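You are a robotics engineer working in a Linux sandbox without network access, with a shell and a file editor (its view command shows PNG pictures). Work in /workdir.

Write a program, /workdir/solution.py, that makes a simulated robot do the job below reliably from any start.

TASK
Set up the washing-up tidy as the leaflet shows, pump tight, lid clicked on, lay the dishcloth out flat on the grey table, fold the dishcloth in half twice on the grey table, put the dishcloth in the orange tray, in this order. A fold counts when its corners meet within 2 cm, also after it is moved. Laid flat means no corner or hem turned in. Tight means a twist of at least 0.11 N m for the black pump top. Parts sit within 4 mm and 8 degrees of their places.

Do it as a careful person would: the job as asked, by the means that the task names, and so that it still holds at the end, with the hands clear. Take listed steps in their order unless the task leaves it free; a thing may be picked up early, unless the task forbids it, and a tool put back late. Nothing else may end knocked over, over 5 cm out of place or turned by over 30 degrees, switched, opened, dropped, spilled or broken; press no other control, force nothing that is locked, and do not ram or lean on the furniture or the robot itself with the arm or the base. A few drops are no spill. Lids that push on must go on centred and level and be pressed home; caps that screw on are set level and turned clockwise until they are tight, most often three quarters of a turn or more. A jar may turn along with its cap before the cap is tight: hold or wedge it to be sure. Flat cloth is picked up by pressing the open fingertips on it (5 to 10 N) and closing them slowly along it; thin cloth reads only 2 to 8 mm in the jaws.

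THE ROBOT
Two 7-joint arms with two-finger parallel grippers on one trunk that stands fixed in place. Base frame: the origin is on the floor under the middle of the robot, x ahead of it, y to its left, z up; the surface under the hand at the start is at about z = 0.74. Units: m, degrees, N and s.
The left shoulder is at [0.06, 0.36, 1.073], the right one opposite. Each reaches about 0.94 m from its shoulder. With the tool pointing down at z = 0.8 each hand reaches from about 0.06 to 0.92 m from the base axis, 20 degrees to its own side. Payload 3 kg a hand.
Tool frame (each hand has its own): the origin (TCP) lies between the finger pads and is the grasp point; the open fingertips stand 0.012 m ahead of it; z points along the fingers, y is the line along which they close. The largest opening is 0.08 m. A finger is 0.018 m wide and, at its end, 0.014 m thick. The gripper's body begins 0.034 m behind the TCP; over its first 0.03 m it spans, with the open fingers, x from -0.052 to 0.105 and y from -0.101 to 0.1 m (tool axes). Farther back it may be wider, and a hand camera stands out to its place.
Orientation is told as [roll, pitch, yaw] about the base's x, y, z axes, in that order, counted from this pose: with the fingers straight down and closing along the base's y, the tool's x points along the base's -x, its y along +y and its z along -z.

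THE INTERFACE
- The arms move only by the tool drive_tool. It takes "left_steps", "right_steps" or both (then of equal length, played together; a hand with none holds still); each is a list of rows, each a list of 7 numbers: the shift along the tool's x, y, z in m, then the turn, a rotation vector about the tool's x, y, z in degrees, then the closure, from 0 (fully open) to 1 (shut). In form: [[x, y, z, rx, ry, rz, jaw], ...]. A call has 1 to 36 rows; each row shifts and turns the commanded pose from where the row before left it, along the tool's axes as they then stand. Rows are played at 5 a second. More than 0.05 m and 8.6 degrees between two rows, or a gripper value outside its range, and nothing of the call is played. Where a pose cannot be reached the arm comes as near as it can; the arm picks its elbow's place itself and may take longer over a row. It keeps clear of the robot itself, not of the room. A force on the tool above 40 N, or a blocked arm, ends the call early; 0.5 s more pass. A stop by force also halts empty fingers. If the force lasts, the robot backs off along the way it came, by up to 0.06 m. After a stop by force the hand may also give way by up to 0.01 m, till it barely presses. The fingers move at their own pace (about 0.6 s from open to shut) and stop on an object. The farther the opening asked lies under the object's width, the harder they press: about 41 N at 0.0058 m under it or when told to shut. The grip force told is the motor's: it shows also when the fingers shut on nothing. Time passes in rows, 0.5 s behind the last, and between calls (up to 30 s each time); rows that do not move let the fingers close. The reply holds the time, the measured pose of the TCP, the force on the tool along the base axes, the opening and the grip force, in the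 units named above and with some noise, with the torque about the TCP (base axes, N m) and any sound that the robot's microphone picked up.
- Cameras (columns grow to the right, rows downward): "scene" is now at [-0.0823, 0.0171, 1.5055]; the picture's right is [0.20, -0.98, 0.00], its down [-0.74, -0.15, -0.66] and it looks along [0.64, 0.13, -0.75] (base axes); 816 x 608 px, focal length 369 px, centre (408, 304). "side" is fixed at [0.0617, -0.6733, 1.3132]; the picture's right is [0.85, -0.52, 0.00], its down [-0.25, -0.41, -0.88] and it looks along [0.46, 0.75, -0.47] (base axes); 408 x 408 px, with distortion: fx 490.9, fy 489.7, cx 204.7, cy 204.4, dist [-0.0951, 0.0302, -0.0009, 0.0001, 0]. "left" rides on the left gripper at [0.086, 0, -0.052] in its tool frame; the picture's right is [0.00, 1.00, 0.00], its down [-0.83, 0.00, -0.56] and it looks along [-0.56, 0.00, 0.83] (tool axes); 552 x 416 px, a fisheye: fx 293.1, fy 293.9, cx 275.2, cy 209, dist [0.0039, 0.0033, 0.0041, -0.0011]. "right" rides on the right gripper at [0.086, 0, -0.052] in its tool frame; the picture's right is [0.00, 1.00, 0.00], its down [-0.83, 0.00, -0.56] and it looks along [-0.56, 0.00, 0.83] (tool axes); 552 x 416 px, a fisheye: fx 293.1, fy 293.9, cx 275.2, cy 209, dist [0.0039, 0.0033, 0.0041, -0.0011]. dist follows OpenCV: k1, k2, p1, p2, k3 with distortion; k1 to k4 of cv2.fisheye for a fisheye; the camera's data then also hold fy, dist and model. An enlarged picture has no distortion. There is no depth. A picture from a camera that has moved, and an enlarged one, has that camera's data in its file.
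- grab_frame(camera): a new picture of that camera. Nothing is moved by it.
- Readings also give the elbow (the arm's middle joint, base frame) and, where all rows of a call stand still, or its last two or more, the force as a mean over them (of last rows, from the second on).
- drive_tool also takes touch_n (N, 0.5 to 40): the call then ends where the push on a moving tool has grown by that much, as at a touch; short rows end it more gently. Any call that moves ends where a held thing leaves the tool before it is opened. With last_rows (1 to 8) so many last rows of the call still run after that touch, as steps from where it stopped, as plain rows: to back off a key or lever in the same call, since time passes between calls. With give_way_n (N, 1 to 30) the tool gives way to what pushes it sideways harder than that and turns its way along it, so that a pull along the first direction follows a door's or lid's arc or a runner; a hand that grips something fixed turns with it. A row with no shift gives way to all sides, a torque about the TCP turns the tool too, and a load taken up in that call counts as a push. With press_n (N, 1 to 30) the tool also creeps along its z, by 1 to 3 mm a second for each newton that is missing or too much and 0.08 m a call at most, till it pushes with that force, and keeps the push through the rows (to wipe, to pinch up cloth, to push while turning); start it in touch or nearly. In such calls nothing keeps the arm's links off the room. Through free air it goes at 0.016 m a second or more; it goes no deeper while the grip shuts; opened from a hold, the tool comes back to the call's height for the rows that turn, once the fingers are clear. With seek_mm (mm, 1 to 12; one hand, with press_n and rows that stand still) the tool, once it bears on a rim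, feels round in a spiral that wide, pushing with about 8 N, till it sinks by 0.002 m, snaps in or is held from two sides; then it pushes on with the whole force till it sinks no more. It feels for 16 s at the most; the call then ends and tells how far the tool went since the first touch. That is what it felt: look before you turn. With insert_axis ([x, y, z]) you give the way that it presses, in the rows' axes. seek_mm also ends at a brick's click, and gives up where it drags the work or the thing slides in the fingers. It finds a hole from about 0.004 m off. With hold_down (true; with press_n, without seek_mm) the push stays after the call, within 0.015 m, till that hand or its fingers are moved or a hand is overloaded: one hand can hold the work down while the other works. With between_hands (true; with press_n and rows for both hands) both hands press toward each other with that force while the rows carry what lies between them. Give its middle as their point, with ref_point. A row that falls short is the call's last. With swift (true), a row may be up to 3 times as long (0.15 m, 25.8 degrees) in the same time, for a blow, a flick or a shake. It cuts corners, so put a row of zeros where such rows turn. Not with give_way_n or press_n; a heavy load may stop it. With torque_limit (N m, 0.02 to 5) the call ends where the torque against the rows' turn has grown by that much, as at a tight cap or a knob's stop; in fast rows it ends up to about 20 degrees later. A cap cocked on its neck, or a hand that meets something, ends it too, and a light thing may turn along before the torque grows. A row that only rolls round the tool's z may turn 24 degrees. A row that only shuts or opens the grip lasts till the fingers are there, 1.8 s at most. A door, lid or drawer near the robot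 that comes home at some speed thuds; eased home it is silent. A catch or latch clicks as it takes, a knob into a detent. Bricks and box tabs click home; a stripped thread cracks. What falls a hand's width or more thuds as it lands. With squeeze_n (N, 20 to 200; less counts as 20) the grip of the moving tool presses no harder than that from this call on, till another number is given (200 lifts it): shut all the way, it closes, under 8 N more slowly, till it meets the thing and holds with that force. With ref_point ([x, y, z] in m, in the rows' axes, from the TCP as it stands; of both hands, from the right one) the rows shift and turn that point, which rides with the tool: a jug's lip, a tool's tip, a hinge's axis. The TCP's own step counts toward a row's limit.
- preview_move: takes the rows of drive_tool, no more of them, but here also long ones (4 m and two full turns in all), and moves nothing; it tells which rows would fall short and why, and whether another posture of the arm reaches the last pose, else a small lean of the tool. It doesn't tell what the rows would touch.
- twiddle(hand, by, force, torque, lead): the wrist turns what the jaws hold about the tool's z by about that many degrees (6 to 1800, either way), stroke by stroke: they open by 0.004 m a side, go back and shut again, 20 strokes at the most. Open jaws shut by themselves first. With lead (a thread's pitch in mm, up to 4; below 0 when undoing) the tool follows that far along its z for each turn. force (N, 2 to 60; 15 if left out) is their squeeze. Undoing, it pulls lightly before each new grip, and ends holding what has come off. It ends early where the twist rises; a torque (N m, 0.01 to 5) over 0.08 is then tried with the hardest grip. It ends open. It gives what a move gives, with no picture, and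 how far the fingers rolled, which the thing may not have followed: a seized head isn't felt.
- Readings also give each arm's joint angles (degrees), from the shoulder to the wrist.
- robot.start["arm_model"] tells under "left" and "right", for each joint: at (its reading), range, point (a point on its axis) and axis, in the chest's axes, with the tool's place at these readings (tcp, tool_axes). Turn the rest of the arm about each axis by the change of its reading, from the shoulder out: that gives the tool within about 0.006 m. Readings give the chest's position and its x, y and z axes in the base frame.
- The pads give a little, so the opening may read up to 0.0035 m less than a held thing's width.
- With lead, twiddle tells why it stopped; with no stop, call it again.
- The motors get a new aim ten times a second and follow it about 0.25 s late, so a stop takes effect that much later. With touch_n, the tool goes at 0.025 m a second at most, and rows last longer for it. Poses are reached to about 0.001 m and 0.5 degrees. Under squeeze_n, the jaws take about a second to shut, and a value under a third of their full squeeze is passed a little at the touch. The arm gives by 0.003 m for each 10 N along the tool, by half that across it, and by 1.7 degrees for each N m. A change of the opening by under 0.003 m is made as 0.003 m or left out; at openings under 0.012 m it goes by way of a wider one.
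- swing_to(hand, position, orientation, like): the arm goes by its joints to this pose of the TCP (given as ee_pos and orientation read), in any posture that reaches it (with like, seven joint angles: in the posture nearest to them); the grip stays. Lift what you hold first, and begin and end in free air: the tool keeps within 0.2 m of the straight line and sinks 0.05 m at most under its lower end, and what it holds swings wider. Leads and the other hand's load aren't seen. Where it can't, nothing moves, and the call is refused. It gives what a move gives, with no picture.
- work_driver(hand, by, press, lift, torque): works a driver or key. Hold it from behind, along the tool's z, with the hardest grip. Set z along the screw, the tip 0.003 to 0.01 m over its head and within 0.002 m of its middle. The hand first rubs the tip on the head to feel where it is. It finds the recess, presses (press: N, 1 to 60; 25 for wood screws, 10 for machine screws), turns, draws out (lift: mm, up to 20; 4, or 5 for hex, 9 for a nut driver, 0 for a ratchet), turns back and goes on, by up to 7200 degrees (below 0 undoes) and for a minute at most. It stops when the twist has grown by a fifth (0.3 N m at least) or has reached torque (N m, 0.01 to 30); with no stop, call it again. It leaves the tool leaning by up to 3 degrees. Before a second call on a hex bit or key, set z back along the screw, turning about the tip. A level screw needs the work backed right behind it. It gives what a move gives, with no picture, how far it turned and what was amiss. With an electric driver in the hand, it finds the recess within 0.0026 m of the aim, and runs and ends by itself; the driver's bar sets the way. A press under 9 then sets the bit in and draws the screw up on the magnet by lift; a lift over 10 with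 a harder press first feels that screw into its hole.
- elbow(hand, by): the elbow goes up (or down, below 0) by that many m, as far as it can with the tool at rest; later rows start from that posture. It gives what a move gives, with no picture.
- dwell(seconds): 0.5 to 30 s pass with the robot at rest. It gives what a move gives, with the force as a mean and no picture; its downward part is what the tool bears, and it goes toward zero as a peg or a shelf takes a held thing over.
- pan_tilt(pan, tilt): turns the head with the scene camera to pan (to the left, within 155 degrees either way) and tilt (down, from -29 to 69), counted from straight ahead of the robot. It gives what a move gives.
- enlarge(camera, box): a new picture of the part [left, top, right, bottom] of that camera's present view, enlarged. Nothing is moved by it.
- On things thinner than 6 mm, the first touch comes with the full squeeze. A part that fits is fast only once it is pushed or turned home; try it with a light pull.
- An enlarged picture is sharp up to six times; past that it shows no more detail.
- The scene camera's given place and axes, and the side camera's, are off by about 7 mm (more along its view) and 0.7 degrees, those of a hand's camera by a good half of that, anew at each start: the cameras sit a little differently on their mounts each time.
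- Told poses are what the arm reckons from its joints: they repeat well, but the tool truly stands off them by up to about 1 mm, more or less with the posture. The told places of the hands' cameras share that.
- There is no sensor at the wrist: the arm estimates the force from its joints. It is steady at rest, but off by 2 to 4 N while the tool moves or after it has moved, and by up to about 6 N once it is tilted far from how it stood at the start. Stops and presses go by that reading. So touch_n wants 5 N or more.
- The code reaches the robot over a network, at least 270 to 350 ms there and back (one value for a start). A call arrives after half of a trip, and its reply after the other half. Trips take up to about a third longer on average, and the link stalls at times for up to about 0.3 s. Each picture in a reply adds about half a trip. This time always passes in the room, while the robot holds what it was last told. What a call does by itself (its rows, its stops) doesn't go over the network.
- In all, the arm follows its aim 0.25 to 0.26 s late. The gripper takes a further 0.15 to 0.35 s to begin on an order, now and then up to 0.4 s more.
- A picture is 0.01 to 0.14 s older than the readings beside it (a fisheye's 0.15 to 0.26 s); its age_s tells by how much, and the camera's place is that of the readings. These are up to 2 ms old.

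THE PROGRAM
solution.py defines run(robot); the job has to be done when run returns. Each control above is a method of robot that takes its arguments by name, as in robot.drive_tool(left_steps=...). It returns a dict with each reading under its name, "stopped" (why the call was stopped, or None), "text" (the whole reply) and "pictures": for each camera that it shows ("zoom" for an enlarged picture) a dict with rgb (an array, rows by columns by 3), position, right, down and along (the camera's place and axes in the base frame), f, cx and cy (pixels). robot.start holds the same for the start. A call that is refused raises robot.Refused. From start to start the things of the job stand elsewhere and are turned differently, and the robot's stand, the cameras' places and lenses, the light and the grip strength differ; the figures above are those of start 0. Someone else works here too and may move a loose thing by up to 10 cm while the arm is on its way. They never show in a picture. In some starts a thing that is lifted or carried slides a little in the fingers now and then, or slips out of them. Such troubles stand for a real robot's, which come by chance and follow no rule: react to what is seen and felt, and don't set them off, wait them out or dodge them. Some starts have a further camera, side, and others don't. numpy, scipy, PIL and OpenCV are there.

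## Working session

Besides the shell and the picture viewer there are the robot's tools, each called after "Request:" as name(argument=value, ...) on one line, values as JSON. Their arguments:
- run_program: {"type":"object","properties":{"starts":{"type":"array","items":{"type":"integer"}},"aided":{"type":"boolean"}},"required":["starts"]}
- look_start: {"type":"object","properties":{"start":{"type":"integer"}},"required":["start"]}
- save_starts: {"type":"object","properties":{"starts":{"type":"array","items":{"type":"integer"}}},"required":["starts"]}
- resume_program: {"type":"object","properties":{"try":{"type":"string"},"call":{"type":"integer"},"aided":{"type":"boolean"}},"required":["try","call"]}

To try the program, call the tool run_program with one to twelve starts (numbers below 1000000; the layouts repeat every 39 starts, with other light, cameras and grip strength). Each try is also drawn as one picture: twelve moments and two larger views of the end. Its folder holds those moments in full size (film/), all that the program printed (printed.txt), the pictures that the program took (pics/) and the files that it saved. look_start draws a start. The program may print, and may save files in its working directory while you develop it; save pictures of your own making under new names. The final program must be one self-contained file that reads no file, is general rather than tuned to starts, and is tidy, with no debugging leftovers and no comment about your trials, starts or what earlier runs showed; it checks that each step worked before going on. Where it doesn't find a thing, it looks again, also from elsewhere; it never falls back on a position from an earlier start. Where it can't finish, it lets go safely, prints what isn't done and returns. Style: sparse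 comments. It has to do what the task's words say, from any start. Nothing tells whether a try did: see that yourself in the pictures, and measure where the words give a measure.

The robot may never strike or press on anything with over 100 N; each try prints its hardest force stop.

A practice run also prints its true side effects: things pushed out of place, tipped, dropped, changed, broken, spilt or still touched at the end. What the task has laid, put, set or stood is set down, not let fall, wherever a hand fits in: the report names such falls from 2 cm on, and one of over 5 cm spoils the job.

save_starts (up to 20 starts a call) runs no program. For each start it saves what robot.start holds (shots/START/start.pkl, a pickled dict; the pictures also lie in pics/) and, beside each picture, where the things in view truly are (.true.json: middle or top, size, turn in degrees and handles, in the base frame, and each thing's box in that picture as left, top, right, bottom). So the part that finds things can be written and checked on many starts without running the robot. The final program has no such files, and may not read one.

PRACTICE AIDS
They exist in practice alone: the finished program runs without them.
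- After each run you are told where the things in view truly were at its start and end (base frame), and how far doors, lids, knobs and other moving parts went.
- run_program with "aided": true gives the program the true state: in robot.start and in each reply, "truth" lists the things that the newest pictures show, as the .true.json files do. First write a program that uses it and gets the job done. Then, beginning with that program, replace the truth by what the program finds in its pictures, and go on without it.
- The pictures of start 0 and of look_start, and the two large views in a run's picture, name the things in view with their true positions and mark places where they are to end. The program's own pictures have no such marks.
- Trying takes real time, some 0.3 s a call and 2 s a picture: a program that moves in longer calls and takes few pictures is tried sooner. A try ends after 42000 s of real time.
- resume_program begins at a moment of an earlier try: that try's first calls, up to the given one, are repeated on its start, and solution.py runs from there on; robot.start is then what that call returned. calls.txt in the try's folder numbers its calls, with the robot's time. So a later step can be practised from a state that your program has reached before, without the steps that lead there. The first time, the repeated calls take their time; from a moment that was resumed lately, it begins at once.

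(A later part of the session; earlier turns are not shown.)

```bash
cd /workdir; cat src/b_room.py src/c_view.py src/d_parts.py
```

```text
# ---------------------------------------------------------------- the things

# Round parts as stacked cylinders (radius, from, to) on their own z axis; the pump's spout lies along its x.
ROUND = {
    'bottle': [(0.025, 0, 0.076), (0.02, 0.076, 0.082), (0.013, 0.082, 0.0993)],
    'dish': [(0.028, 0, 0.028)],
    'brush': [(0.0235, 0, 0.03), (0.016, 0.03, 0.064)],
    'tin': [(0.022, 0, 0.075)],
    'lid': [(0.0225, 0, 0.017)],
    'pump': [(0.003, 0, 0.05), (0.017, 0.05, 0.066), (0.01, 0.066, 0.09)]}
BOXES = {'base': (0.216, 0.08, 0.022), 'block': (0.048, 0.048, 0.056), 'tray': (0.19, 0.24, 0.022)}
WELLS = {'bottle': (-0.07, 0.026), 'dish': (0.0, 0.029), 'tin': (0.07, 0.023)}
STACKED = {'pump': ('bottle', 0.04), 'brush': ('dish', 0.004), 'lid': ('tin', 0.069)}
# In the leaflet's order: the heights to grip each part at, its width there, and how much higher it stands on the rim of its seat.
Part = namedtuple('Part', 'grips width rim')
PARTS = {'bottle': Part((0.069, 0.074), 0.05, 0.016), 'pump': Part((0.062,), 0.034, 0.0095), 'dish': Part((0.029,), 0.056, 0.016),
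         'brush': Part((0.052,), 0.032, 0.024), 'tin': Part((0.052, 0.062), 0.044, 0.016), 'lid': Part((0.0185,), 0.045, 0.006)}
WELL_FLOOR = 0.006
COLLAR = 0.058


def upright(pos, yaw=0.0):
    return Pose(np.array(pos, float), spin(yaw * UP))


def on(pose, local):
    return pose.pos + np.asarray(local, float) @ pose.axes.T


def solids_of(name, pose):
    if name in BOXES:
        return [box(on(pose, UP * BOXES[name][2] / 2), BOXES[name], pose.axes)]
    solids = [cylinder(pose.pos, pose.axes[:, 2], *part) for part in ROUND[name]]
    if name == 'pump':
        solids.append(box(on(pose, (0.02, 0, 0.086)), (0.028, 0.008, 0.008), pose.axes))
    return solids


def spheres_of(name, pose):
    rims = [(r * np.cos(a), r * np.sin(a), z) for r, *ends in ROUND[name] for z in ends for a in np.arange(8) * np.pi / 4]
    return balls(on(pose, rims), 0.002)


class Room:
    """What is known of where things are. The table stands square to the robot, between a wall on the left and a counter."""

    def __init__(self):
        self.things, self.fitted, self.offered = {}, [], None
        self.front, self.wall = 0.24, 0.53
        self.cloth = np.zeros((0, 4))

    def solids(self, *without):
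        solids = [half_space(TABLE * UP, UP), half_space(vec(0, self.wall, 0), vec(0, -1, 0)),
                  half_space(vec(self.front + 0.71, 0, 0), vec(-1, 0, 0)),
                  box(vec(self.front + 0.4, self.wall - 1.4, 0.5), (0.9, 1.0, 0.86)),
                  box(vec(-0.03, 0, TABLE / 2), (0.36, 1.1, TABLE)), cylinder(vec(-0.15, 0, 0), UP, 0.1, 0, 1.7)]
        if 'base' not in self.things:
            return solids + [box(vec(0.7, 0.1, TABLE), (0.9, 1.2, 0.25)), box(vec(0.9, 0.3, TABLE), (0.4, 0.8, 0.56))]
        # The leaflet leans back from a line behind the base.
        foot = max(self.front + 0.45, on(self.things['base'], lattice([-0.108, 0.108], [-0.04, 0.04], [0]))[:, 0].max())
        solids.append(box(vec(foot + 0.096, self.wall - 0.29, TABLE + 0.1325), (0.012, 0.58, 0.335), spin([0, 36, 0])))
        if len(self.cloth) and 'cloth' not in without:
            solids.append(cluster(self.cloth))
        return solids + [s for name, pose in self.things.items() if name not in without for s in solids_of(name, pose)]

    def seat(self, name):
        if name in WELLS:
            return on(self.things['base'], (WELLS[name][0], 0, WELL_FLOOR))
        holder, height = STACKED[name]
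        return self.things[holder].pos + height * UP

    def move_base(self, pose):
        self.things['base'] = pose
        for name in self.fitted:
            self.things[name] = Pose(self.seat(name), self.things[name].axes)
# ---------------------------------------------------------------- pictures

LENS_AT = vec(0.086, 0, -0.052)
CLEAR_SIGHT = unit(vec(-0.375, 0, 0.927))  # middle of what a hand camera sees past the fingers


class View:
    """A picture and its camera; `mount` corrects the camera's place and turn in the frame `holder`."""

    def __init__(self, picture, holder=np.eye(3), mount=np.zeros(6)):
        self.rgb = np.asarray(picture['rgb'], np.float32)
        self.told = Pose(vec(picture['position']), Rotation.from_matrix(np.c_[picture['right'], picture['down'], picture['along']]).as_matrix())
        self.focal = vec(picture['f'], picture.get('fy', picture['f']))
        self.centre = vec(picture['cx'], picture['cy'])
        self.fisheye = np.r_[1, picture['dist']][::-1] if picture.get('model') == 'fisheye' else None
        self.holder = holder
        self.correct(mount)

    def correct(self, mount):
        self.pos = self.told.pos + self.holder @ mount[:3]
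        self.axes = spin(self.holder @ mount[3:]) @ self.told.axes

    def project(self, points):
        d = (points - self.pos) @ self.axes
        if self.fisheye is None:
            return self.centre + self.focal * d[..., :2] / np.maximum(d[..., 2:], 1e-6)
        off = np.maximum(norm(d[..., :2]), 1e-9)
        angle = np.arctan2(off, d[..., 2])
        return self.centre + self.focal * d[..., :2] * (angle * np.polyval(self.fisheye, angle ** 2) / off)[..., None]

    def rays(self, pixels):
        flat = (pixels - self.centre) / self.focal
        depth = np.ones(flat.shape[:-1])
        if self.fisheye is not None:
            angle = off = np.maximum(norm(flat), 1e-9)
            for _ in range(4):
                angle = off / np.polyval(self.fisheye, angle ** 2)
            depth = off / np.tan(angle)
        return unit(np.concatenate([flat, depth[..., None]], -1)) @ self.axes.T

    def on_plane(self, pixels, z):
        rays = self.rays(pixels)
        return self.pos + rays * ((z - self.pos[2]) / rays[..., 2])[..., None]

    def shows(self, points):
        pixels = self.project(points)
        return pixels.min() > 8 and (self.rgb.shape[1::-1] - pixels).min() > 8

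    def sample(self, points, image=None):
        pixels = self.project(points).astype(np.float32)
        return cv2.remap(self.rgb if image is None else image, pixels[..., 0], pixels[..., 1], cv2.INTER_LINEAR)


def disc(radius):
    return cv2.getStructuringElement(cv2.MORPH_ELLIPSE, (2 * radius + 1,) * 2)


def ground_grid(centre, half, step, yaw=0.0):
    """Points of a level square, rows running against its x and columns against its y."""
    line = -np.arange(-half, half + step / 2, step)
    return centre + line[:, None, None] * heading(yaw) + line[None, :, None] * heading(yaw + 90)


def viewpoints(target, distance, leans=(0, 10, 20), yaws=np.arange(-180, 180, 15.0)):
    options = []
    for lean in leans:
        for yaw in yaws:
            axes = tool_axes(yaw, 22 - lean)
            options.append((target - axes @ (distance * CLEAR_SIGHT + LENS_AT), axes, abs(lean - leans[0]) / 10, None))
    return options
# ---------------------------------------------------------------- seeing the parts

def hoop(radius, z, x=0.0, count=24):
    return radius * heading(np.arange(count) * 360 / count) + (x, 0, z)


def frame(length, width, z, count=40):
    square = hoop(1, 0, count=count)
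    return square / np.abs(square).max(-1, keepdims=True) * (length / 2, width / 2, 0) + z * UP


def edge(bright, dark, weight=1.0):
    return [('contrast', bright, weight / 2), ('contrast', dark, -weight / 2)]


def rim(radius, z):
    return edge(hoop(radius, z, count=36), np.vstack([hoop(radius - 0.003, z), hoop(radius + 0.003, z)]), 1.5)


# How each thing looks: (map, points in the thing's frame, weight).
LOOKS = {
    'base': [('wood', frame(0.206, 0.07, 0.022), 0.5), ('wood', frame(0.236, 0.1, 0.01), -0.3),
             *edge(*(np.vstack([hoop(r + side, 0.022, x) for x, r in WELLS.values()]) for side in (0.0013, -0.0013)))],
    'bottle': [('red', hoop(0.019, 0.076), 0.5), ('dark', hoop(0.006, 0.0993), 0.3), *edge(hoop(0.0117, 0.0993), hoop(0.009, 0.0993))],
    'dish': [('cream', hoop(0.0265, 0.028), 0.3), ('wood', hoop(0.032, 0.028), -0.1), *rim(0.0265, 0.028)],
    'tin': [('cream', hoop(0.012, 0.075), -0.3), ('dark', hoop(0.012, 0.075), 0.2), *rim(0.0205, 0.075)],
    'lid': [('wood', hoop(0.02, 0.017), 0.7), ('wood', hoop(0.028, 0.012), -0.5), ('dark', hoop(0.008, 0.017), -0.5),
            *edge(hoop(0.0212, 0.017), hoop(0.0238, 0.017))],
    'brush': [('wood', np.vstack([hoop(0.02, 0.022), hoop(0.013, 0.053)]), 0.7), ('wood', hoop(0.031, 0.02), -0.5), ('red', hoop(0.013, 0.053), -0.5),
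              *edge(hoop(0.0142, 0.052), hoop(0.0172, 0.052), 0.7), *edge(hoop(0.0212, 0.026), hoop(0.0245, 0.026), 0.4)],
    'block': [('wood', frame(0.043, 0.043, 0.056), 0.7), ('wood', frame(0.064, 0.064, 0.04), -0.4), ('dark', hoop(0.0015, 0.056), 0.3),
              *edge(frame(0.0454, 0.0454, 0.056), frame(0.0506, 0.0506, 0.056))],
    'pump head': [('black', np.vstack([hoop(0.012, 0.054, count=8), hoop(0.012, 0.063, count=8), hoop(0.005, 0.086, count=6)]), 0.6),
                  ('black', lattice([0.016, 0.023, 0.03], [0], [0.086]), 0.15)],
    'tray': [('wood', frame(0.18, 0.23, 0.022), 1), ('wood', frame(0.21, 0.26, 0.012), -0.5), *edge(frame(0.187, 0.237, 0.022, 80), frame(0.193, 0.243, 0.022, 80), 0.5)]}
LOOKS['pump'] = LOOKS['pump head'] + [('contrast', lattice([0], [0], np.linspace(0.003, 0.035, 8)), 0.25)]
LOOKS.update({name + ' well': edge(hoop(r + 0.0013, 0.022, count=48), hoop(r - 0.0013, 0.022, count=48)) for name, (_, r) in WELLS.items()})
# Cylinders whose outlines show: (foot, axis, radius, length, weight), with a negative weight for a bright one.
SHAPES = {'pump head': [((0, 0, 0.0503), UP, 0.0166, 0.0157, 0.5), ((0, 0, 0.081), UP, 0.0094, 0.0085, 0.35), ((0.008, 0, 0.0862), heading(0), 0.004, 0.0255, 0.45)]}
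SHAPES['pump'] = SHAPES['pump head'] + [((0, 0, 0), UP, 0.003, 0.045, -0.4)]
YAW_STEPS = {'base': np.arange(0, 360, 4.0), 'block': np.arange(0, 90, 10.0), 'tray': np.arange(0, 180, 5.0)}
LEAST_FIT = {'base': 0.6, 'bottle': 0.8, 'dish': 0.6, 'tin': 0.55, 'lid': 0.6, 'block': 0.6, 'brush': 0.45, 'pump': 0.95, 'tray': 0.7}


def outline(eye, foot, axis, radius, low, high):
    """Points round a cylinder as it shows from `eye`, for many poses at once."""
    height = ((eye - foot) * axis).sum(-1, keepdims=True)
    near = eye - foot - height * axis
    graze = np.arccos(np.minimum(radius / norm(near), 1))[:, None]
    arc, line = np.linspace(-0.8, 0.8, int(2 + 500 * radius)), np.linspace(low, high, int(3 + 200 * (high - low)))[1:-1]
    ends = [np.where(facing, np.pi + (np.pi - graze) * arc, graze * arc) for facing in (height < low, height > high)]
    angles = np.hstack(ends + [side * graze * np.ones_like(line) for side in (1, -1)])[..., None]
    along = vec(np.full_like(arc, low), np.full_like(arc, high), line, line)[:, None]
    near, axis = unit(near)[:, None], axis[:, None]
    return foot[:, None] + along * axis + radius * (np.cos(angles) * near + np.sin(angles) * np.cross(axis, near))


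def shades(rgb):
    return np.log(cv2.GaussianBlur(rgb, (0, 0), 0.7) + 4)


class Sight(View):
    """A picture turned into maps of what its pixels look like; `grey` is the table's shade."""

    def __init__(self, picture, holder, mount, grey):
        super().__init__(picture, holder, mount)
        shade = shades(self.rgb) - grey
        red, _, blue = np.moveaxis(cv2.GaussianBlur(shade - shade[..., 1:2], (0, 0), 1), -1, 0)
        light, pixels = shade.mean(-1), self.focal[0] / (self.pos[2] - TABLE - 0.02)
        ramp = lambda value, low, high: np.clip((value - low) / (high - low), 0, 1).astype(np.float32)
        smooth = cv2.GaussianBlur(light, (0, 0), 0.0006 * pixels)
        around = np.minimum(cv2.morphologyEx(smooth, cv2.MORPH_CLOSE, np.ones((int(0.075 * pixels),) * 2, np.uint8)), 0)
        self.maps = {'light': light.astype(np.float32), 'wood': ramp(red - blue, 0.15, 0.3), 'red': ramp(red, 0.24, 0.32), 'dark': ramp(-light, 0.4, 0.8),
                     'cream': ramp(red - blue, 0.02, 0.1), 'black': ramp(around - light, 0.3, 0.7) * ramp(np.hypot(red, blue), 0.25, 0.12),
                     'contrast': np.tanh((smooth - cv2.GaussianBlur(light, (0, 0), 0.003 * pixels)) / 0.1).astype(np.float32)}

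    def match(self, name, pos, axes):
        """How well the thing would fit at each of these poses."""
        looks = [(kind, points @ np.swapaxes(axes, -1, -2) + pos[:, None], weight) for kind, points, weight in LOOKS[name]]
        for foot, axis, radius, length, weight in SHAPES.get(name, ()):
            looks += edge(*(outline(self.pos, pos + axes @ foot, axes @ axis, radius + d, -d, length + d) for d in (0.0012, -0.0012)), weight)
        return sum(weight * self.sample(points, self.maps[kind]).mean(-1) for kind, points, weight in looks)


def scan(name, sights, centre, half, turns, taken=(), lift=0.0, slack=0.006):
    """The free pose on a grid that fits best, where each picture may be off by `slack`."""
    step = 0.002
    grid, planes, best = ground_grid(centre, half, step), {}, (-99, None)
    barred = -9.0 * (clearance(taken, balls(grid.reshape(-1, 3) + 0.005 * UP)[:, None]) < 0.008).reshape(grid.shape[:2])
    size = 2 * int(max(norm(points).max() for _, points, _ in LOOKS[name]) / step) + 5
    for axes in turns:
        kernels = {}
        for kind, points, weight in LOOKS[name]:
            for x, y, z in points @ axes.T:
                kernel = kernels.setdefault((kind, round((z + lift) / 0.004) * 0.004), np.zeros((size, size), np.float32))
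                kernel[size // 2 - round(x / step), size // 2 - round(y / step)] += weight / len(points)
        total = barred
        for n, sight in enumerate(sights):
            fit = 0
            for (kind, z), kernel in kernels.items():
                if (n, kind, z) not in planes:
                    planes[n, kind, z] = sight.sample(ground_grid(centre + z * UP, half + size // 2 * step, step), sight.maps[kind])
                fit = fit + cv2.matchTemplate(planes[n, kind, z], kernel, cv2.TM_CCORR)
            total = total + cv2.dilate(fit, disc(round(slack / step))) + 0.05 * fit
        if total.max() > best[0]:
            best = total.max(), Pose(grid[np.unravel_index(total.argmax(), total.shape)] + lift * UP, axes)
    return best[1]


def settle(name, sights, pose, reach, turn=0.0):
    """The pose nearby that fits best, and how well it fits."""
    random, pivot = np.random.default_rng(0), COLLAR * UP * (name == 'pump')
    if name == 'pump' and not lies(pose):
        name = 'pump head'
    spread, count = vec(reach, reach, turn), 500 if turn else 250
    tries = spread * random.uniform(-1, 1, (6 * count, 3))
    for _ in range(9):
        axes = spin(tries[:, 2:] * UP) @ pose.axes
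        pos = on(pose, pivot) + tries * (1, 1, 0) - axes @ pivot
        fit = np.mean([sight.match(name, pos, axes) for sight in sights], 0)
        best, spread = tries[np.argsort(-fit)[:10]], spread * 0.6
        tries = np.vstack([best, np.repeat(best, count // 10, 0) + spread * random.normal(0, 0.25, (count, 3))])
    return Pose(pos[fit.argmax()], axes[fit.argmax()]), fit.max()


def lies(pose):
    return pose.axes[2, 2] < 0.7


def lying(collar, yaw, side, tipped):
    """A pump with its head toward `yaw` and its spout to one side; it rests on its collar or has tipped onto its head."""
    tilt, roll, height = (107.3, 78, 0.0188) if tipped else (90, 66, 0.017)
    axes = spin(yaw * UP) @ spin([0, tilt, 0]) @ spin(side * roll * UP)
    return Pose(at_height(collar, TABLE + height) - COLLAR * axes[:, 2], axes)


def light_steps(sight, start, across, along):
    """Places on a line over the table top, and how the light rises there on most lines beside it."""
    places = start + np.arange(0, 0.3, 0.0005)[:, None] * across
    light = np.median(sight.sample(places[:, None] + np.linspace(0, 1, 60)[:, None] * along, sight.maps['light']), 1)
    return places, ndimage.gaussian_filter1d(light, 2, order=1)


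class Eyes:
    """Finds things with the left hand's camera."""

    def __init__(self, body, room):
        self.body, self.room, self.hand = body, room, body.left
        self.mount, self.grey = np.zeros(6), None

    def look(self, wide=False):
        reply = self.body.call('grab_frame', camera='left') if wide else self.body.call('enlarge', camera='left', box=[110, 0, 440, 295])
        picture = reply['pictures']['left' if wide else 'zoom']
        if self.grey is None:
            view = View(picture)
            self.grey = np.median(view.sample(ground_grid(vec(0.58, 0.22, TABLE), 0.12, 0.005), shades(view.rgb)), (0, 1))
        return Sight(picture, self.hand.axes, self.mount, self.grey)

    def visit(self, target, distance, leans=(0, 10, 20), yaws=np.arange(-180, 180, 15.0)):
        solids = self.room.solids()
        self.hand.other.park(solids)
        self.hand.swing(self.hand.stations(viewpoints(target, distance, leans, yaws), solids, self.hand.gap, 0.0), solids)
        return self.look()

    def explore(self):
        """Finds the table and all that is on it, and how the camera sits on its mount."""
        room = self.room
        first = self.visit(vec(0.48, 0.3, TABLE), 0.5, yaws=(0, -15, 15))
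        self.find_edges(first)
        self.survey(calibrate=True)
        first.correct(self.mount)
        self.find_edges(first)
        self.find_tray()
        self.find_cloth(vec(room.front + 0.26, room.wall - 0.5, TABLE))

    def find_edges(self, sight):
        places, rise = light_steps(sight, vec(0.2, 0.05, TABLE), heading(0), vec(0, 0.45, 0))
        steps = np.flatnonzero((rise > 0.035) & (rise == ndimage.maximum_filter1d(rise, 21)))
        if not len(steps):
            raise Trouble('the front edge of the table is not in view')
        self.room.front = places[steps[-1], 0]
        places, rise = light_steps(sight, vec(self.room.front + 0.02, 0.45, TABLE), heading(90), vec(0.25, 0, 0))
        self.room.wall = places[rise.argmin(), 1] + 0.01
        log('edges %.4f %.4f' % (self.room.front, self.room.wall))  #DEV

    def find_tray(self):
        room = self.room
        places = [vec(room.front + x, room.wall - y, TABLE) for x, y in ((0.24, 0.72), (0.42, 0.76), (0.2, 0.6))]
        places.insert(0, room.things['tray'].pos if 'tray' in room.things else places[0])
        for centre, yaw in zip(places, (-45, 0, -30, -60)):
            sight = self.visit(centre, 0.5, (0, 10, 20, 30, 40, 50), yaw + np.array([0, 15, -15, 30, -30]))
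            pose, fit = settle('tray', [sight], scan('tray', [sight], centre, 0.2, spin(YAW_STEPS['tray'][:, None] * UP), slack=0.002), 0.006, 4)
            told('tray', pose, fit)  #DEV
            if fit > LEAST_FIT['tray']:
                room.things['tray'] = pose
                return pose
        raise Trouble('the tray is not in view')

    def find_cloth(self, centre):
        room = self.room
        places = [centre] + [vec(room.front + x, room.wall - y, TABLE) for y in (0.55, 0.75, 0.3) for x in (0.3, 0.05)]
        for _ in range(8):
            centre = places.pop(0) if places else centre
            try:
                outline = Outline(self.visit(centre, 0.47, (0, 10, 20, 30)), centre)
            except Trouble:
                continue
            room.cloth = outline.spheres()
            told_cloth(outline)  #DEV
            if outline.whole:
                return outline
            places.insert(0, outline.centre)
        raise Trouble('cannot find the dishcloth')

    def survey(self, calibrate=False):
        """Finds the base and the parts that are not yet in it, from three sides."""
        room = self.room
        lost = [name for name in ('base', 'bottle', 'dish', 'tin', 'lid', 'block', 'brush', 'pump') if name not in room.fitted]
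        for inset, yaws in ((0.25, (0, 80, -150)), (0.4, (-45, 45, -110)), (0.18, (-20, 110, -90))):
            centre, sights = vec(room.front + 0.23, room.wall - inset, TABLE), []
            for distance, leans, yaw in zip((0.5, 0.46, 0.46), ((0, 10, 20), (15, 5, 25), (10, 0, 20)), yaws):
                try:
                    sights.append(self.visit(centre, distance, leans, yaw + np.array([0, 15, -15, 30, -30])))
                except Trouble:
                    continue
            if len(sights) < 1 + calibrate:
                continue
            wanted, lost = lost, self.find_parts(sights, lost, centre)
            if calibrate:
                self.calibrate(sights)
                self.find_parts(sights, [name for name in wanted if name not in lost])
                calibrate = False
            if not lost:
                return
        raise Trouble('cannot find the ' + ', '.join(lost))

    def find_parts(self, sights, names, centre=None):
        """Searches round `centre`, or only refines what is known; gives the names of the things that do not show."""
        room, lost = self.room, []
        taken = [half_space(vec(room.front, 0, 0), vec(1, 0, 0)), half_space(vec(0, room.wall, 0), vec(0, -1, 0))]
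        taken += [solid for name, pose in room.things.items() if name not in names + room.fitted for solid in solids_of(name, pose)]
        for name in names:
            if centre is None:
                guesses = [room.things[name]]
            elif name == 'pump':
                guesses = self.pump_guesses(sights, centre, taken, room.things['block'])
            else:
                guesses = [scan(name, sights, centre, 0.29, spin(YAW_STEPS.get(name, np.zeros(1))[:, None] * UP), taken)]
            if name == room.offered:
                guesses += [upright(room.seat(name) + high * UP, yaw) for high in (0, PARTS[name].rim)
                            for yaw in range(0, 360, 40 if name == 'pump' else 360)]
            found = [settle(name, sights, guess, 0.008, {'base': 4, 'block': 10, 'pump': 20}.get(name, 0)) for guess in guesses]
            fits = [fit / (0.7 if pose.pos[2] > TABLE + 0.003 and not lies(pose) else 1) for pose, fit in found]
            room.things[name] = found[np.argmax(fits)][0]
            told(name, room.things[name], max(fits))  #DEV
            if name == 'base':
                room.move_base(room.things[name])
            if max(fits) < LEAST_FIT[name]:
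                lost.append(name)
            else:
                taken += solids_of(name, room.things[name])
        return lost

    @staticmethod
    def pump_guesses(sights, centre, taken, block):
        turns = [lying(centre, yaw, side, False).axes for yaw in range(0, 360, 15) for side in (1, -1)]
        rough = scan('pump', sights, centre, 0.31, turns, taken, 0.017, 0.004)
        return ([lying(on(rough, COLLAR * UP), bearing(rough.axes[:, 2]), side, tipped) for side in (1, -1) for tipped in (False, True)]
                + [upright(block.pos + 0.006 * UP, yaw) for yaw in range(0, 360, 40)])

    def calibrate(self, sights):
        """The mount for which all pictures agree on where the rims are."""
        things = self.room.things
        rims = {**{name + ' well': (upright(on(things['base'], (x, 0, 0))), 0.022) for name, (x, _) in WELLS.items()},
                **{name: (things[name], ROUND[name][-1][-1]) for name in ('bottle', 'dish', 'tin', 'lid')}}
        heights = np.array([TABLE + top for _, top in rims.values()])
        found = [[settle(name, [sight], pose, 0.012) for name, (pose, _) in rims.items()] for sight in sights]
        pixels = [sight.project(np.array([at_height(pose.pos, z) for (pose, _), z in zip(row, heights)])) for sight, row in zip(sights, found)]
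        trust = np.array([[fit > LEAST_FIT.get(name, 0.4) for name, (_, fit) in zip(rims, row)] for row in found])[..., None] + 1e-6

        def misfit(mount):
            for sight in sights:
                sight.correct(mount)
            places = np.array([sight.on_plane(p, heights)[:, :2] for sight, p in zip(sights, pixels)])
            spacing = (norm(places[:, 0] - places[:, 2]) - WELLS['tin'][0] + WELLS['bottle'][0]) * trust[:, 0, 0] * trust[:, 2, 0]
            return vec((trust * (places - (trust * places).sum(0) / trust.sum(0))).ravel() / 0.0004, spacing / 0.0002, mount / usual)

        usual = np.repeat([0.004, 0.4], 3)
        self.mount = least_squares(misfit, np.zeros(6), x_scale=usual, loss='soft_l1').x
        rest = misfit(self.mount)
        log('mount', self.mount * np.repeat([1000, 1], 3), 'rms %.2f' % np.sqrt(np.mean(rest ** 2)), 'trusted', trust.sum().round())  #DEV

    def confirm(self, name, pose, reach=0.012, turn=0.0, share=1.0, sights=None):
        """The thing's pose, if it is about where it is expected."""
        found, fit = settle(name, sights or [self.look(wide=True)], pose, reach, turn)
        told(name, found, fit, pose)  #DEV
        if fit < share * LEAST_FIT[name] * (0.7 if name == 'pump' and not lies(pose) else 1) or norm(found.pos - pose.pos) > 2 * reach:
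            raise Trouble(f'the {name} is not where it was')
        return found
```

```bash
cd /workdir; cat src/f_tidy.py
```

```text
# ---------------------------------------------------------------- setting up the tidy

YAWS = np.arange(-180, 180, 10.0)
RISE = 0.12
PROBES = np.array(sorted((0.0013 * (i * heading(0) + j * heading(60)) for i, j in lattice(range(-4, 5), range(-4, 5))), key=lambda p: norm(p * (1, 1.3, 0))))[1:31]


def holder_of(name):
    return STACKED[name][0] if name in STACKED else 'base'


def tool_on(pose, grip):
    return Pose(on(pose, grip.pos), pose.axes @ grip.axes)


def collar_yaws(pump):
    level = bearing(np.cross(UP, pump.axes[:, 2]) @ pump.axes) + 90
    return (level, level + 180) if lies(pump) else YAWS[np.abs(wrap(YAWS, 180)) <= 40]


class Tidy:
    """The left hand sets up the tidy. A grip is the tool's pose in the frame of the part."""

    def __init__(self, body, room, eyes):
        self.body, self.room, self.eyes, self.hand = body, room, eyes, body.left
        self.origin, self.failures = None, 0

    def set_up(self):
        for name in PARTS:
            self.insist(self.fit, name)
            if name == 'pump':
                self.insist(self.screw_down)
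        self.insist(self.click_lid)

    def insist(self, step, *arguments):
        for self.failures in range(6):
            try:
                return step(*arguments)
            except Trouble as trouble:
                log('TROUBLE', trouble)  #DEV
                self.withdraw()
                if self.failures == 5:
                    raise trouble
                self.eyes.survey()

    def withdraw(self):
        """Sets down what is held where it came from, lets go and lifts the hand."""
        hand = self.hand
        if self.origin:
            hand.set_gap(0)
        if self.origin and hand.gap > 0.003:
            hand.move(at_height(hand.pos, max(hand.pos[2], TABLE + 0.17)))
            hand.swing([self.origin], self.room.solids())
            self.lower(self.origin.pos, 0.01)
        self.let_go()
        hand.move(at_height(hand.pos, max(hand.pos[2], TABLE + 0.2)), step=0.02)

    def reach(self, pos, axes=None):
        if self.hand.move(pos, axes, touch_n=8)['stopped']:
            raise Trouble('something is in the way')

    def lower(self, pos, slowly):
        """Goes down till the held part bears; gives how far above `pos` that is."""
        if not self.hand.move(pos + slowly * UP, touch_n=8)['stopped']:
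            self.hand.move(pos - 0.006 * UP, touch_n=6, step=0.005)
        log('   short by %.4f' % (self.hand.pos[2] - pos[2]))  #DEV
        return self.hand.pos[2] - pos[2]

    def feel_in(self, pos, rim):
        """Tries places round `pos`, lifting in between so as to drag nothing, till the part goes into its seat."""
        hand = self.hand
        level = hand.pos[2]
        for offset in PROBES @ spin(bearing(hand.axes[:, 1]) * UP - 90 * UP).T:
            stops = [at_height(hand.aim.pos, level + 0.0025)] + [at_height(pos + offset, level + z) for z in (0.0025, 0.0025, 0, -0.0025, -0.005, -0.007)]
            self.body.play({hand: [(stop, hand.aim.axes, hand.jaw) for stop in stops]}, touch_n=6)
            if hand.pos[2] < level - min(0.4 * rim, 0.004):
                return self.lower(pos + offset, min(hand.pos[2] - pos[2], 0.004))
        return level - pos[2]

    def let_go(self):
        """Opens a little; at the height of the pump, wide enough to clear its spout."""
        hand = self.hand
        hand.move(hand.pos + 0.0005 * UP)
        hand.set_gap(OPEN if hand.pos[2] > TABLE + 0.1 else min(hand.gap + 0.011, OPEN))
        self.origin, hand.load = None, np.zeros((0, 4))

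    def picks(self, name, grips, width):
        pose = self.room.things[name]
        options = [(*tool_on(pose, grip), 0, grip) for grip in grips]
        return self.hand.stations(options, self.room.solids(name), width + 0.02, RISE, 0.0015, near=solids_of(name, pose))

    def puts(self, name, grip):
        room, holder, seat = self.room, holder_of(name), self.room.seat(name)
        options = [(*tool_on(upright(seat, yaw), grip), 0, grip) for yaw in YAWS]
        gap, rise = (OPEN, 0.09) if name == 'pump' else (PARTS[name].width + 0.008, TABLE + 0.12 - seat[2])
        return self.hand.stations(options, room.solids(name, holder), gap, rise, 0.0015, near=solids_of(holder, room.things[holder]))

    def plan(self, name):
        """Stations at the part with a grip that also serves at its seat, and how awkward the best is."""
        pose, part, best = self.room.things[name], PARTS[name], (99, None)
        for rank, lean in enumerate((45, 55, 35, 65) if lies(pose) else (0, 10, 20, 30, 40, 50, 60)):
            for pitch, height in lattice(list({lean, -lean}), part.grips):
                extra = rank + 30 * (height - part.grips[0])
                if extra + 0.5 > best[0]:
                    continue
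                if name in ('dish', 'lid', 'pump') and not lies(pose):
                    height += 0.009 * np.sin(np.radians(lean)) + 0.004 * (name == 'pump')
                picks = self.picks(name, [Pose(height * UP, tool_axes(yaw, pitch)) for yaw in (collar_yaws(pose) if name == 'pump' else YAWS)], part.width)
                puts = picks and self.puts(name, picks[0].tag)
                if puts and extra + picks[0].cost + puts[0].cost < best[0]:
                    best = extra + picks[0].cost + puts[0].cost, picks
                    log('PLAN', name, round(best[0], 1), pitch, round(height, 4), 'room %.4f %.4f' % (picks[0].room, puts[0].room))  #DEV
        return best

    def pick(self, name, stations, width):
        hand, room = self.hand, self.room
        if not stations:
            raise Trouble(f'the {name} cannot be reached')
        hand.set_gap(width + 0.02)
        station = hand.swing(stations, room.solids())
        self.reach(station.pos + 0.07 * UP)
        grip = station.tag
        pos, axes = tool_on(self.eyes.confirm(name, room.things[name], turn=10 * (name == 'pump')), grip)
        hand.move(pos + 0.06 * UP, axes)
        self.reach(pos)
        hand.set_gap(0)
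        log('   gap', hand.gap)  #DEV
        if abs(hand.gap + 0.0013 - width) > 0.0035:
            raise Trouble(f'the grip on the {name} has missed')
        self.origin = station._replace(pos=pos, axes=axes, above=pos + RISE * UP)
        hand.load = spheres_of(name, Pose(-grip.pos @ grip.axes, grip.axes.T))
        del room.things[name]
        if hand.move(pos + RISE * UP, step=0.02)['stopped'] or hand.gap < width - 0.008:
            raise Trouble(f'the {name} has slipped')
        return grip

    def fit(self, name):
        hand, room, part = self.hand, self.room, PARTS[name]
        if norm(room.things[name].pos - room.seat(name)) < 0.004:
            return room.fitted.append(name)
        cost, stations = self.plan(name)
        if lies(room.things[name]) and cost > 8 + 3 * self.failures:
            self.lay_pump_free()
            cost, stations = self.plan(name)
        grip = self.pick(name, stations, part.width)
        station = hand.swing(self.puts(name, grip), room.solids(), level=None if name == 'pump' else 12)
        if hand.gap < part.width - 0.008:
            raise Trouble(f'the {name} has slipped')
        seat = self.find_seat(name)
        pos, room.offered, self.body.heard = seat + grip.pos, name, ''
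        hand.move(at_height(pos, hand.aim.pos[2]))
        short = self.lower(pos, part.rim + 0.006)
        if 0.55 * part.rim < short < part.rim + 0.008:
            short = self.feel_in(pos, part.rim)
        if short > 0.55 * part.rim:
            raise Trouble(f'the {name} does not go into its place')
        if name in ('pump', 'lid'):
            hand.press(*((8, 5) if name == 'pump' else (21, 10)))
        self.let_go()
        room.things[name] = upright(at_height(hand.pos, seat[2]), bearing((hand.axes @ grip.axes.T)[:, 0]))
        hand.move(at_height(hand.pos, station.above[2]))
        self.eyes.confirm(name, room.things[name], 0.004, 15 * (name == 'pump'), 0.6)
        room.fitted.append(name)

    def find_seat(self, name):
        room, holder, sights = self.room, holder_of(name), [self.eyes.look(wide=True)]
        if holder != 'base':
            seen = self.eyes.confirm(holder, room.things[holder], share=0.7, sights=sights)
            if name != 'pump' or norm(seen.pos - room.things[holder].pos) > 0.005:
                room.things[holder] = seen
            return room.seat(name)
        room.move_base(self.eyes.confirm('base', room.things['base'], turn=5, share=0.7, sights=sights))
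        well, fit = settle(name + ' well', sights, upright(at_height(room.seat(name), TABLE)), 0.002)
        told(name + ' well', well, fit, upright(at_height(room.seat(name), TABLE)))  #DEV
        return well.pos + WELL_FLOOR * UP if fit > 0.35 else room.seat(name)

    def lay_pump_free(self):
        """A pump that cannot be taken as needed is taken in any other way and laid down in the open."""
        hand, room = self.hand, self.room
        pump = room.things['pump']
        top = bearing(UP @ pump.axes)
        holds = {0.034: [Pose(COLLAR * UP + 0.004 * heading(top), tool_axes(yaw, pitch)) for yaw in collar_yaws(pump) for pitch in range(-120, 121, 15)],
                 0.04: [Pose(0.07 * UP + 0.0165 * side + shift * np.cross(side, UP), np.c_[np.cross(side, axis), axis, -side])
                        for side in heading(top + np.arange(-30, 31, 15)) for axis in (UP, -UP) for shift in (0, 0.005, -0.005)],
                 0.006: [Pose(z * UP + 0.003 * side, spin(pitch * np.cross(side, UP)) @ np.c_[axis, np.cross(axis, side), -side])
                         for side in heading(top + np.arange(-30, 31, 15)) for axis in (UP, -UP) for z in (0.03, 0.015) for pitch in (0, 17, -17, 35)]}
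        choices = [(self.picks('pump', [g for g in grips if (pump.axes @ g.axes)[2, 2] < -0.75], width), width) for width, grips in holds.items()]
        stations, width = min(choices, key=lambda c: c[0][0].cost + 2 * (c[1] < 0.01) if c[0] else 99)
        grip = self.pick('pump', stations, width)
        solids = room.solids()[1:]
        spots = lattice(room.front + np.arange(0.09, 0.33, 0.035), room.wall - np.arange(0.13, 0.5, 0.04), np.arange(0, 360, 30))
        poses = [lying(spot, spot[2], np.sign(pump.axes[2, 1]), False) for spot in spots]
        again = [(*tool_on(pose, Pose(0.062 * UP, tool_axes(yaw, pitch))), 0, pose) for pose in poses
                 if clearance(solids, spheres_of('pump', pose)) > 0.015 for yaw in collar_yaws(pose) for pitch in (45, -45)]
        again = hand.stations(again, room.solids(), 0.054, RISE, 0.0015, keep=150) if again else []
        options = [(*tool_on(s.tag, grip), s.cost + crowding(clearance(solids, spheres_of('pump', s.tag)) / 4), grip) for s in again]
        station = hand.swing(hand.stations(options, solids, width + 0.015, RISE) if options else [], room.solids())
        log('PLAN relay', width, station.pos, round(station.cost, 1))  #DEV
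        self.lower(station.pos, 0.008)
        self.let_go()
        hand.move(station.above)
        self.eyes.survey()

    def plan_strokes(self):
        """Stations at the pump from which the hand can turn it clockwise by a quarter turn."""
        hand, room = self.hand, self.room
        pos = room.things['pump'].pos + 0.065 * UP
        solids, best = room.solids('pump', 'bottle'), (99, None)
        turns = spin(np.r_[0:-91:-10][:, None] * UP)[:, None]
        for rank, pitch in enumerate((0, 15, -15, 30, -30)):
            stations = best[0] > rank + 1 and hand.stations([(pos, tool_axes(yaw, pitch), 0, None) for yaw in YAWS], solids, OPEN, 0.07)
            if not stations:
                continue
            axes = turns @ np.array([s.axes for s in stations])
            q, fine = hand.chain.follow(np.array([s.q for s in stations]), np.broadcast_to(pos, axes.shape[:-1]), axes)
            space = np.minimum(clearance(solids, carried(np.vstack([PALM, finger_spheres(OPEN)]), pos, axes)), clearance(solids, hand.chain.spheres(q)) / 2).min(0)
            cost = (np.array([s.cost for s in stations]) + rank + crowding(space) + 99 * ((space < 0.002) | ~fine.all(0))
                    + np.maximum(15 - hand.chain.leeway(q).min(0), 0) / 5 + np.maximum(45 - q[..., 3].min(0), 0) / 10)
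            if cost.min() < best[0]:
                best = cost.min(), [stations[i] for i in np.argsort(cost) if cost[i] < 99]
                log('PLAN strokes', round(best[0], 1), pitch, round(bearing(-best[1][0].axes[:, 0])))  #DEV
        if not best[1]:
            raise Trouble('there is no room to turn the pump')
        return best[1]

    def stroke(self, station, most, force=0, parts=1):
        """Grips the collar clear of the spout and turns it clockwise by up to `most`; gives the angle and the mean twist."""
        hand, pump = self.hand, self.room.things['pump']
        grip, notch = at_height(pump.pos, station.pos[2]), 2.5
        knuckles = balls(lattice([-0.009, 0, 0.009], [-0.029, 0.029], [-0.012, -0.018, -0.024]), 0.004)
        fingers = np.vstack([finger_spheres(gap) for gap in (0.034, 0.046, 0.058)] + [knuckles, PALM])
        free = clearance(solids_of('pump', pump)[-1:], carried(fingers, grip, spin(np.arange(0, 360, notch)[:, None] * UP) @ station.axes)) > 0.001
        late = lambda turned: next((n for n in range(36) if free[turned - n]), 99)
        most = max(round(most / notch), 1)
        if late(0) > 36:
            raise Trouble('the spout is in the way')
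        turn = notch * max(range(1, min(36 - late(0), most) + 1), key=lambda n: 1.01 * n - late(n) * (n < most))
        way = hand.path(grip + 0.012 * UP, spin(-notch * late(0) * UP) @ station.axes, turn=8.4)
        self.body.play({hand: way + hand.path(grip, start=way[-1])})
        hand.set_gap(0)
        if not 0.03 < hand.gap < 0.0345:
            raise Trouble('the grip on the pump has missed')
        rest, twists = hand.force[2], []
        for _ in range(3 if force > 15 else force > 0):
            if hand.force[2] - rest < force - 2:
                hand.move(hand.aim.pos - GIVE * (force - hand.force[2] + rest) * UP, count=2)
        for _ in range(parts):
            if hand.move(axes=spin(-turn / parts * UP) @ hand.aim.axes, turn=8.4)['stopped']:
                raise Trouble('the pump jams')
            twists.append(hand.torque[2])
        log('   stroke late %.0f turn %.0f force %.0f twist %.2f z %.4f' % (notch * late(0), turn, hand.force[2], np.mean(twists), hand.pos[2]))  #DEV
        self.room.things['pump'] = Pose(pump.pos, spin(-turn * UP) @ pump.axes)
        self.body.play({hand: [(grip, hand.aim.axes, 1), (grip, hand.aim.axes, 0)]})
        return turn, np.mean(twists)

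    def find_pump(self, station):
        """Looks at the pump on the bottle; gives how far its spout is anticlockwise of where the leaflet shows it."""
        room, sights = self.room, []
        self.hand.move(station.above)
        for turn in (-80, 0):
            self.hand.move(station.above, spin(turn * UP) @ station.axes, turn=8.4)
            sights.append(self.eyes.look(wide=True))
        pump = self.eyes.confirm('pump', room.things['pump'], 0.005, 60, sights=sights)
        if norm(pump.pos - room.things['pump'].pos) < 0.004:
            pump = Pose(room.things['pump'].pos, pump.axes)
        room.things['base'] = self.eyes.confirm('base', room.things['base'], turn=8, share=0.5, sights=sights)
        room.things.update(pump=pump, bottle=upright(at_height(pump.pos, TABLE + WELL_FLOOR)))
        return wrap(bearing(pump.axes[:, 0]) - bearing(room.things['base'].axes[:, 0]) + 90)

    def screw_down(self):
        """Pressed into its well, the bottle holds against the twist; unpressed, it turns along till the spout points right."""
        self.hand.set_gap(OPEN)
        station = self.hand.swing(self.plan_strokes(), self.room.solids())
        self.find_pump(station)
        turned = 0
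        while turned < 600:
            turned += self.stroke(station, 90, 10 if turned < 400 else 22)[0]
        for force in (30, 31, 32):
            twist = self.stroke(station, 45, force, 6)[1] - self.stroke(station, 45, 0, 6)[1]
            log('   twist %.2f' % twist)  #DEV
            if twist > 0.12:
                break
        for _ in range(4):
            rest = self.find_pump(station)
            log('   spout off %.0f' % rest)  #DEV
            if abs(rest) < 6:
                break
            rest = rest % 360 - 14 * (rest % 360 > 40)
            while rest > 1.5:
                rest -= self.stroke(station, rest)[0]

    def click_lid(self):
        hand, room = self.hand, self.room
        for force in (30, 35):
            if 'snap' in self.body.heard:
                return
            hand.set_gap(0.012)
            options = [(room.things['lid'].pos + 0.029 * UP, tool_axes(yaw, pitch), abs(pitch) / 10, None) for yaw in YAWS for pitch in (0, 15, -15, 30, -30)]
            station = hand.swing(hand.stations(options, room.solids('lid', 'tin'), 0.012, 0.07), room.solids())
            lid = self.eyes.confirm('lid', room.things['lid'], share=0.6)
            self.lower(lid.pos + 0.029 * UP, 0.01)
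            hand.press(force, 12)
            hand.move(station.above)
```

```bash
cd /workdir; cat dev/g.sh dev/h.sh; grep -n -B7 -A3 "STOP:.*[5-9][0-9]" runs/029_start49/log.txt | cut -c1-330 | head -60
```

```text
grep -E 'CLOTH|TROUBLE|FAILED|TUG|SPREAD|SPAN|HELD|TURN OVER|SMOOTH|FOLD|STOW|SHAPE|flaws|SLIP|DRAG|STOP:.*(block|limit|leant)'${2:+"|$2"} /workdir/runs/$1/log.txt | sed -E 's/^CLOTH ([0-9]+) share ([0-9.]+) open [0-9.]+ top ([0-9]+)/@C\1 \2 h\3/; s/ max [0-9]+//; s/ +/ /g; s/\( /(/g; s/SPREAD score/SPR/; s/\x27//g; s/moved.*//; s/ sides//; s/\. / /g; s/ o\[.*STOP/ STOP/; s/TROUBLE/!!/' | cut -c1-110 | tr '\n' ' ' | tr '@' '\n'
sh /workdir/dev/g.sh $1 | sed -E 's/\([-0-9 ]+\) \([-0-9 ]+\) \([-0-9 ]+\) \([-0-9 ]+\) \| //; s/the dishcloth does not slide to the edge of the table/NOSLIDE/; s/TURN OVER \[[^]]*\]/TURN/; s/0\.00([0-9])/\1/g; s/(flaws \[[^]]*\]) \[[^]]*\]/\1/; s/ +/ /g' | awk '{ if (NF<=7) {skip++; last=$0} else { if (skip>1) printf("(+%d) ",skip); else if (skip==1) printf("(+1) "); skip=0; print } }' | cut -c1-190
455-  #287 t559.5 swing  L[0.3998,0.3599,1.0998] o[0.1,0.0,0.0] F[0.1,-1.9,1.0] T[0.19,0.12,0.04] g0.0561  
456-  #288 t561.6 swing  R[0.3904,-0.3668,1.0714] o[2.7,2.4,57.2] F[0.8,-0.6,-0.1] T[0.03,-0.02,-0.12] g0.0565  
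457-  #289 t564.6 swing  R[0.3848,-0.2074,0.9405] o[8.1,-8.1,170.8] F[2.3,-1.6,-0.4] T[0.15,0.3,-0.05] g0.0565  
458-  #290 t566.8 swing  R[0.3789,-0.1591,0.8442] o[0.0,-14.8,-131.0] F[1.3,-0.7,0.2] T[0.06,0.26,-0.14] g0.0565  
459-  #291 t569.1 swing  L[0.3528,0.1523,0.8437] o[0.0,15.2,-41.0] F[0.2,-1.0,0.2] T[-0.03,0.2,-0.05] g0.0561  
460-  #292 t571.0 drive[5]  L[0.3556,0.1128,0.7736] o[-0.1,15.2,-40.8] F[-1.9,-1.1,1.5] T[0.03,-0.05,-0.05] g0.0561 R[0.3749,-0.1197,0.7737] o[0.0,-14.9,-131.1] F[0.4,0.2,-1.0] T[-0.07,0.08,-0.18] g0.0565  
461-  #293 t573.0 drive[6]  L[0.3569,0.1124,0.7556] o[-0.1,15.0,-40.9] F[-1.7,-0.6,5.3] T[-0.05,-0.14,0.02] g0.0561 R[0.3765,-0.119,0.7557] o[0.0,-14.7,-131.2] F[0.7,-0.7,2.9] T[0.03,0.1,-0.12] g0.0565  
462:  #294 t574.5 drive[2]  L[0.358,0.1124,0.7562] o[-0.2,14.9,-41.0] F[-0.5,-2.1,0.9] T[0.21,-0.04,-0.1] g0.0561 R[0.376,-0.1183,0.7558] o[0.0,-14.8,-131.2] F[0.4,0.1,1.5] T[0.01,0.11,-0.1] g0.0565 STOP:row 2 (left hand): the force on the tool passed its limit at 57 N (the readings are from after the stop) {'stops so far': '1, 
463-TROUBLE a hand was stopped: stopped in row 2 (left hand): the force on the tool passed its limit at 57 N (the readings are from after the stop); the commanded pose is now the measured one
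464-  #295 t575.5 drive[1]  L[0.3579,0.1123,0.7558] o[-0.1,14.9,-40.9] F[-0.8,-1.7,3.6] T[0.2,-0.13,-0.12] g0.0561  {'stops so far': '1, the hardest at 57 N'}
465-  #296 t577.2 drive[3]  L[0.3577,0.1119,0.8388] o[-0.2,14.9,-40.9] F[-0.5,-1.9,0.8] T[0.17,0.0,-0.18] g0.0561  {'stops so far': '1, the hardest at 57 N'}
```

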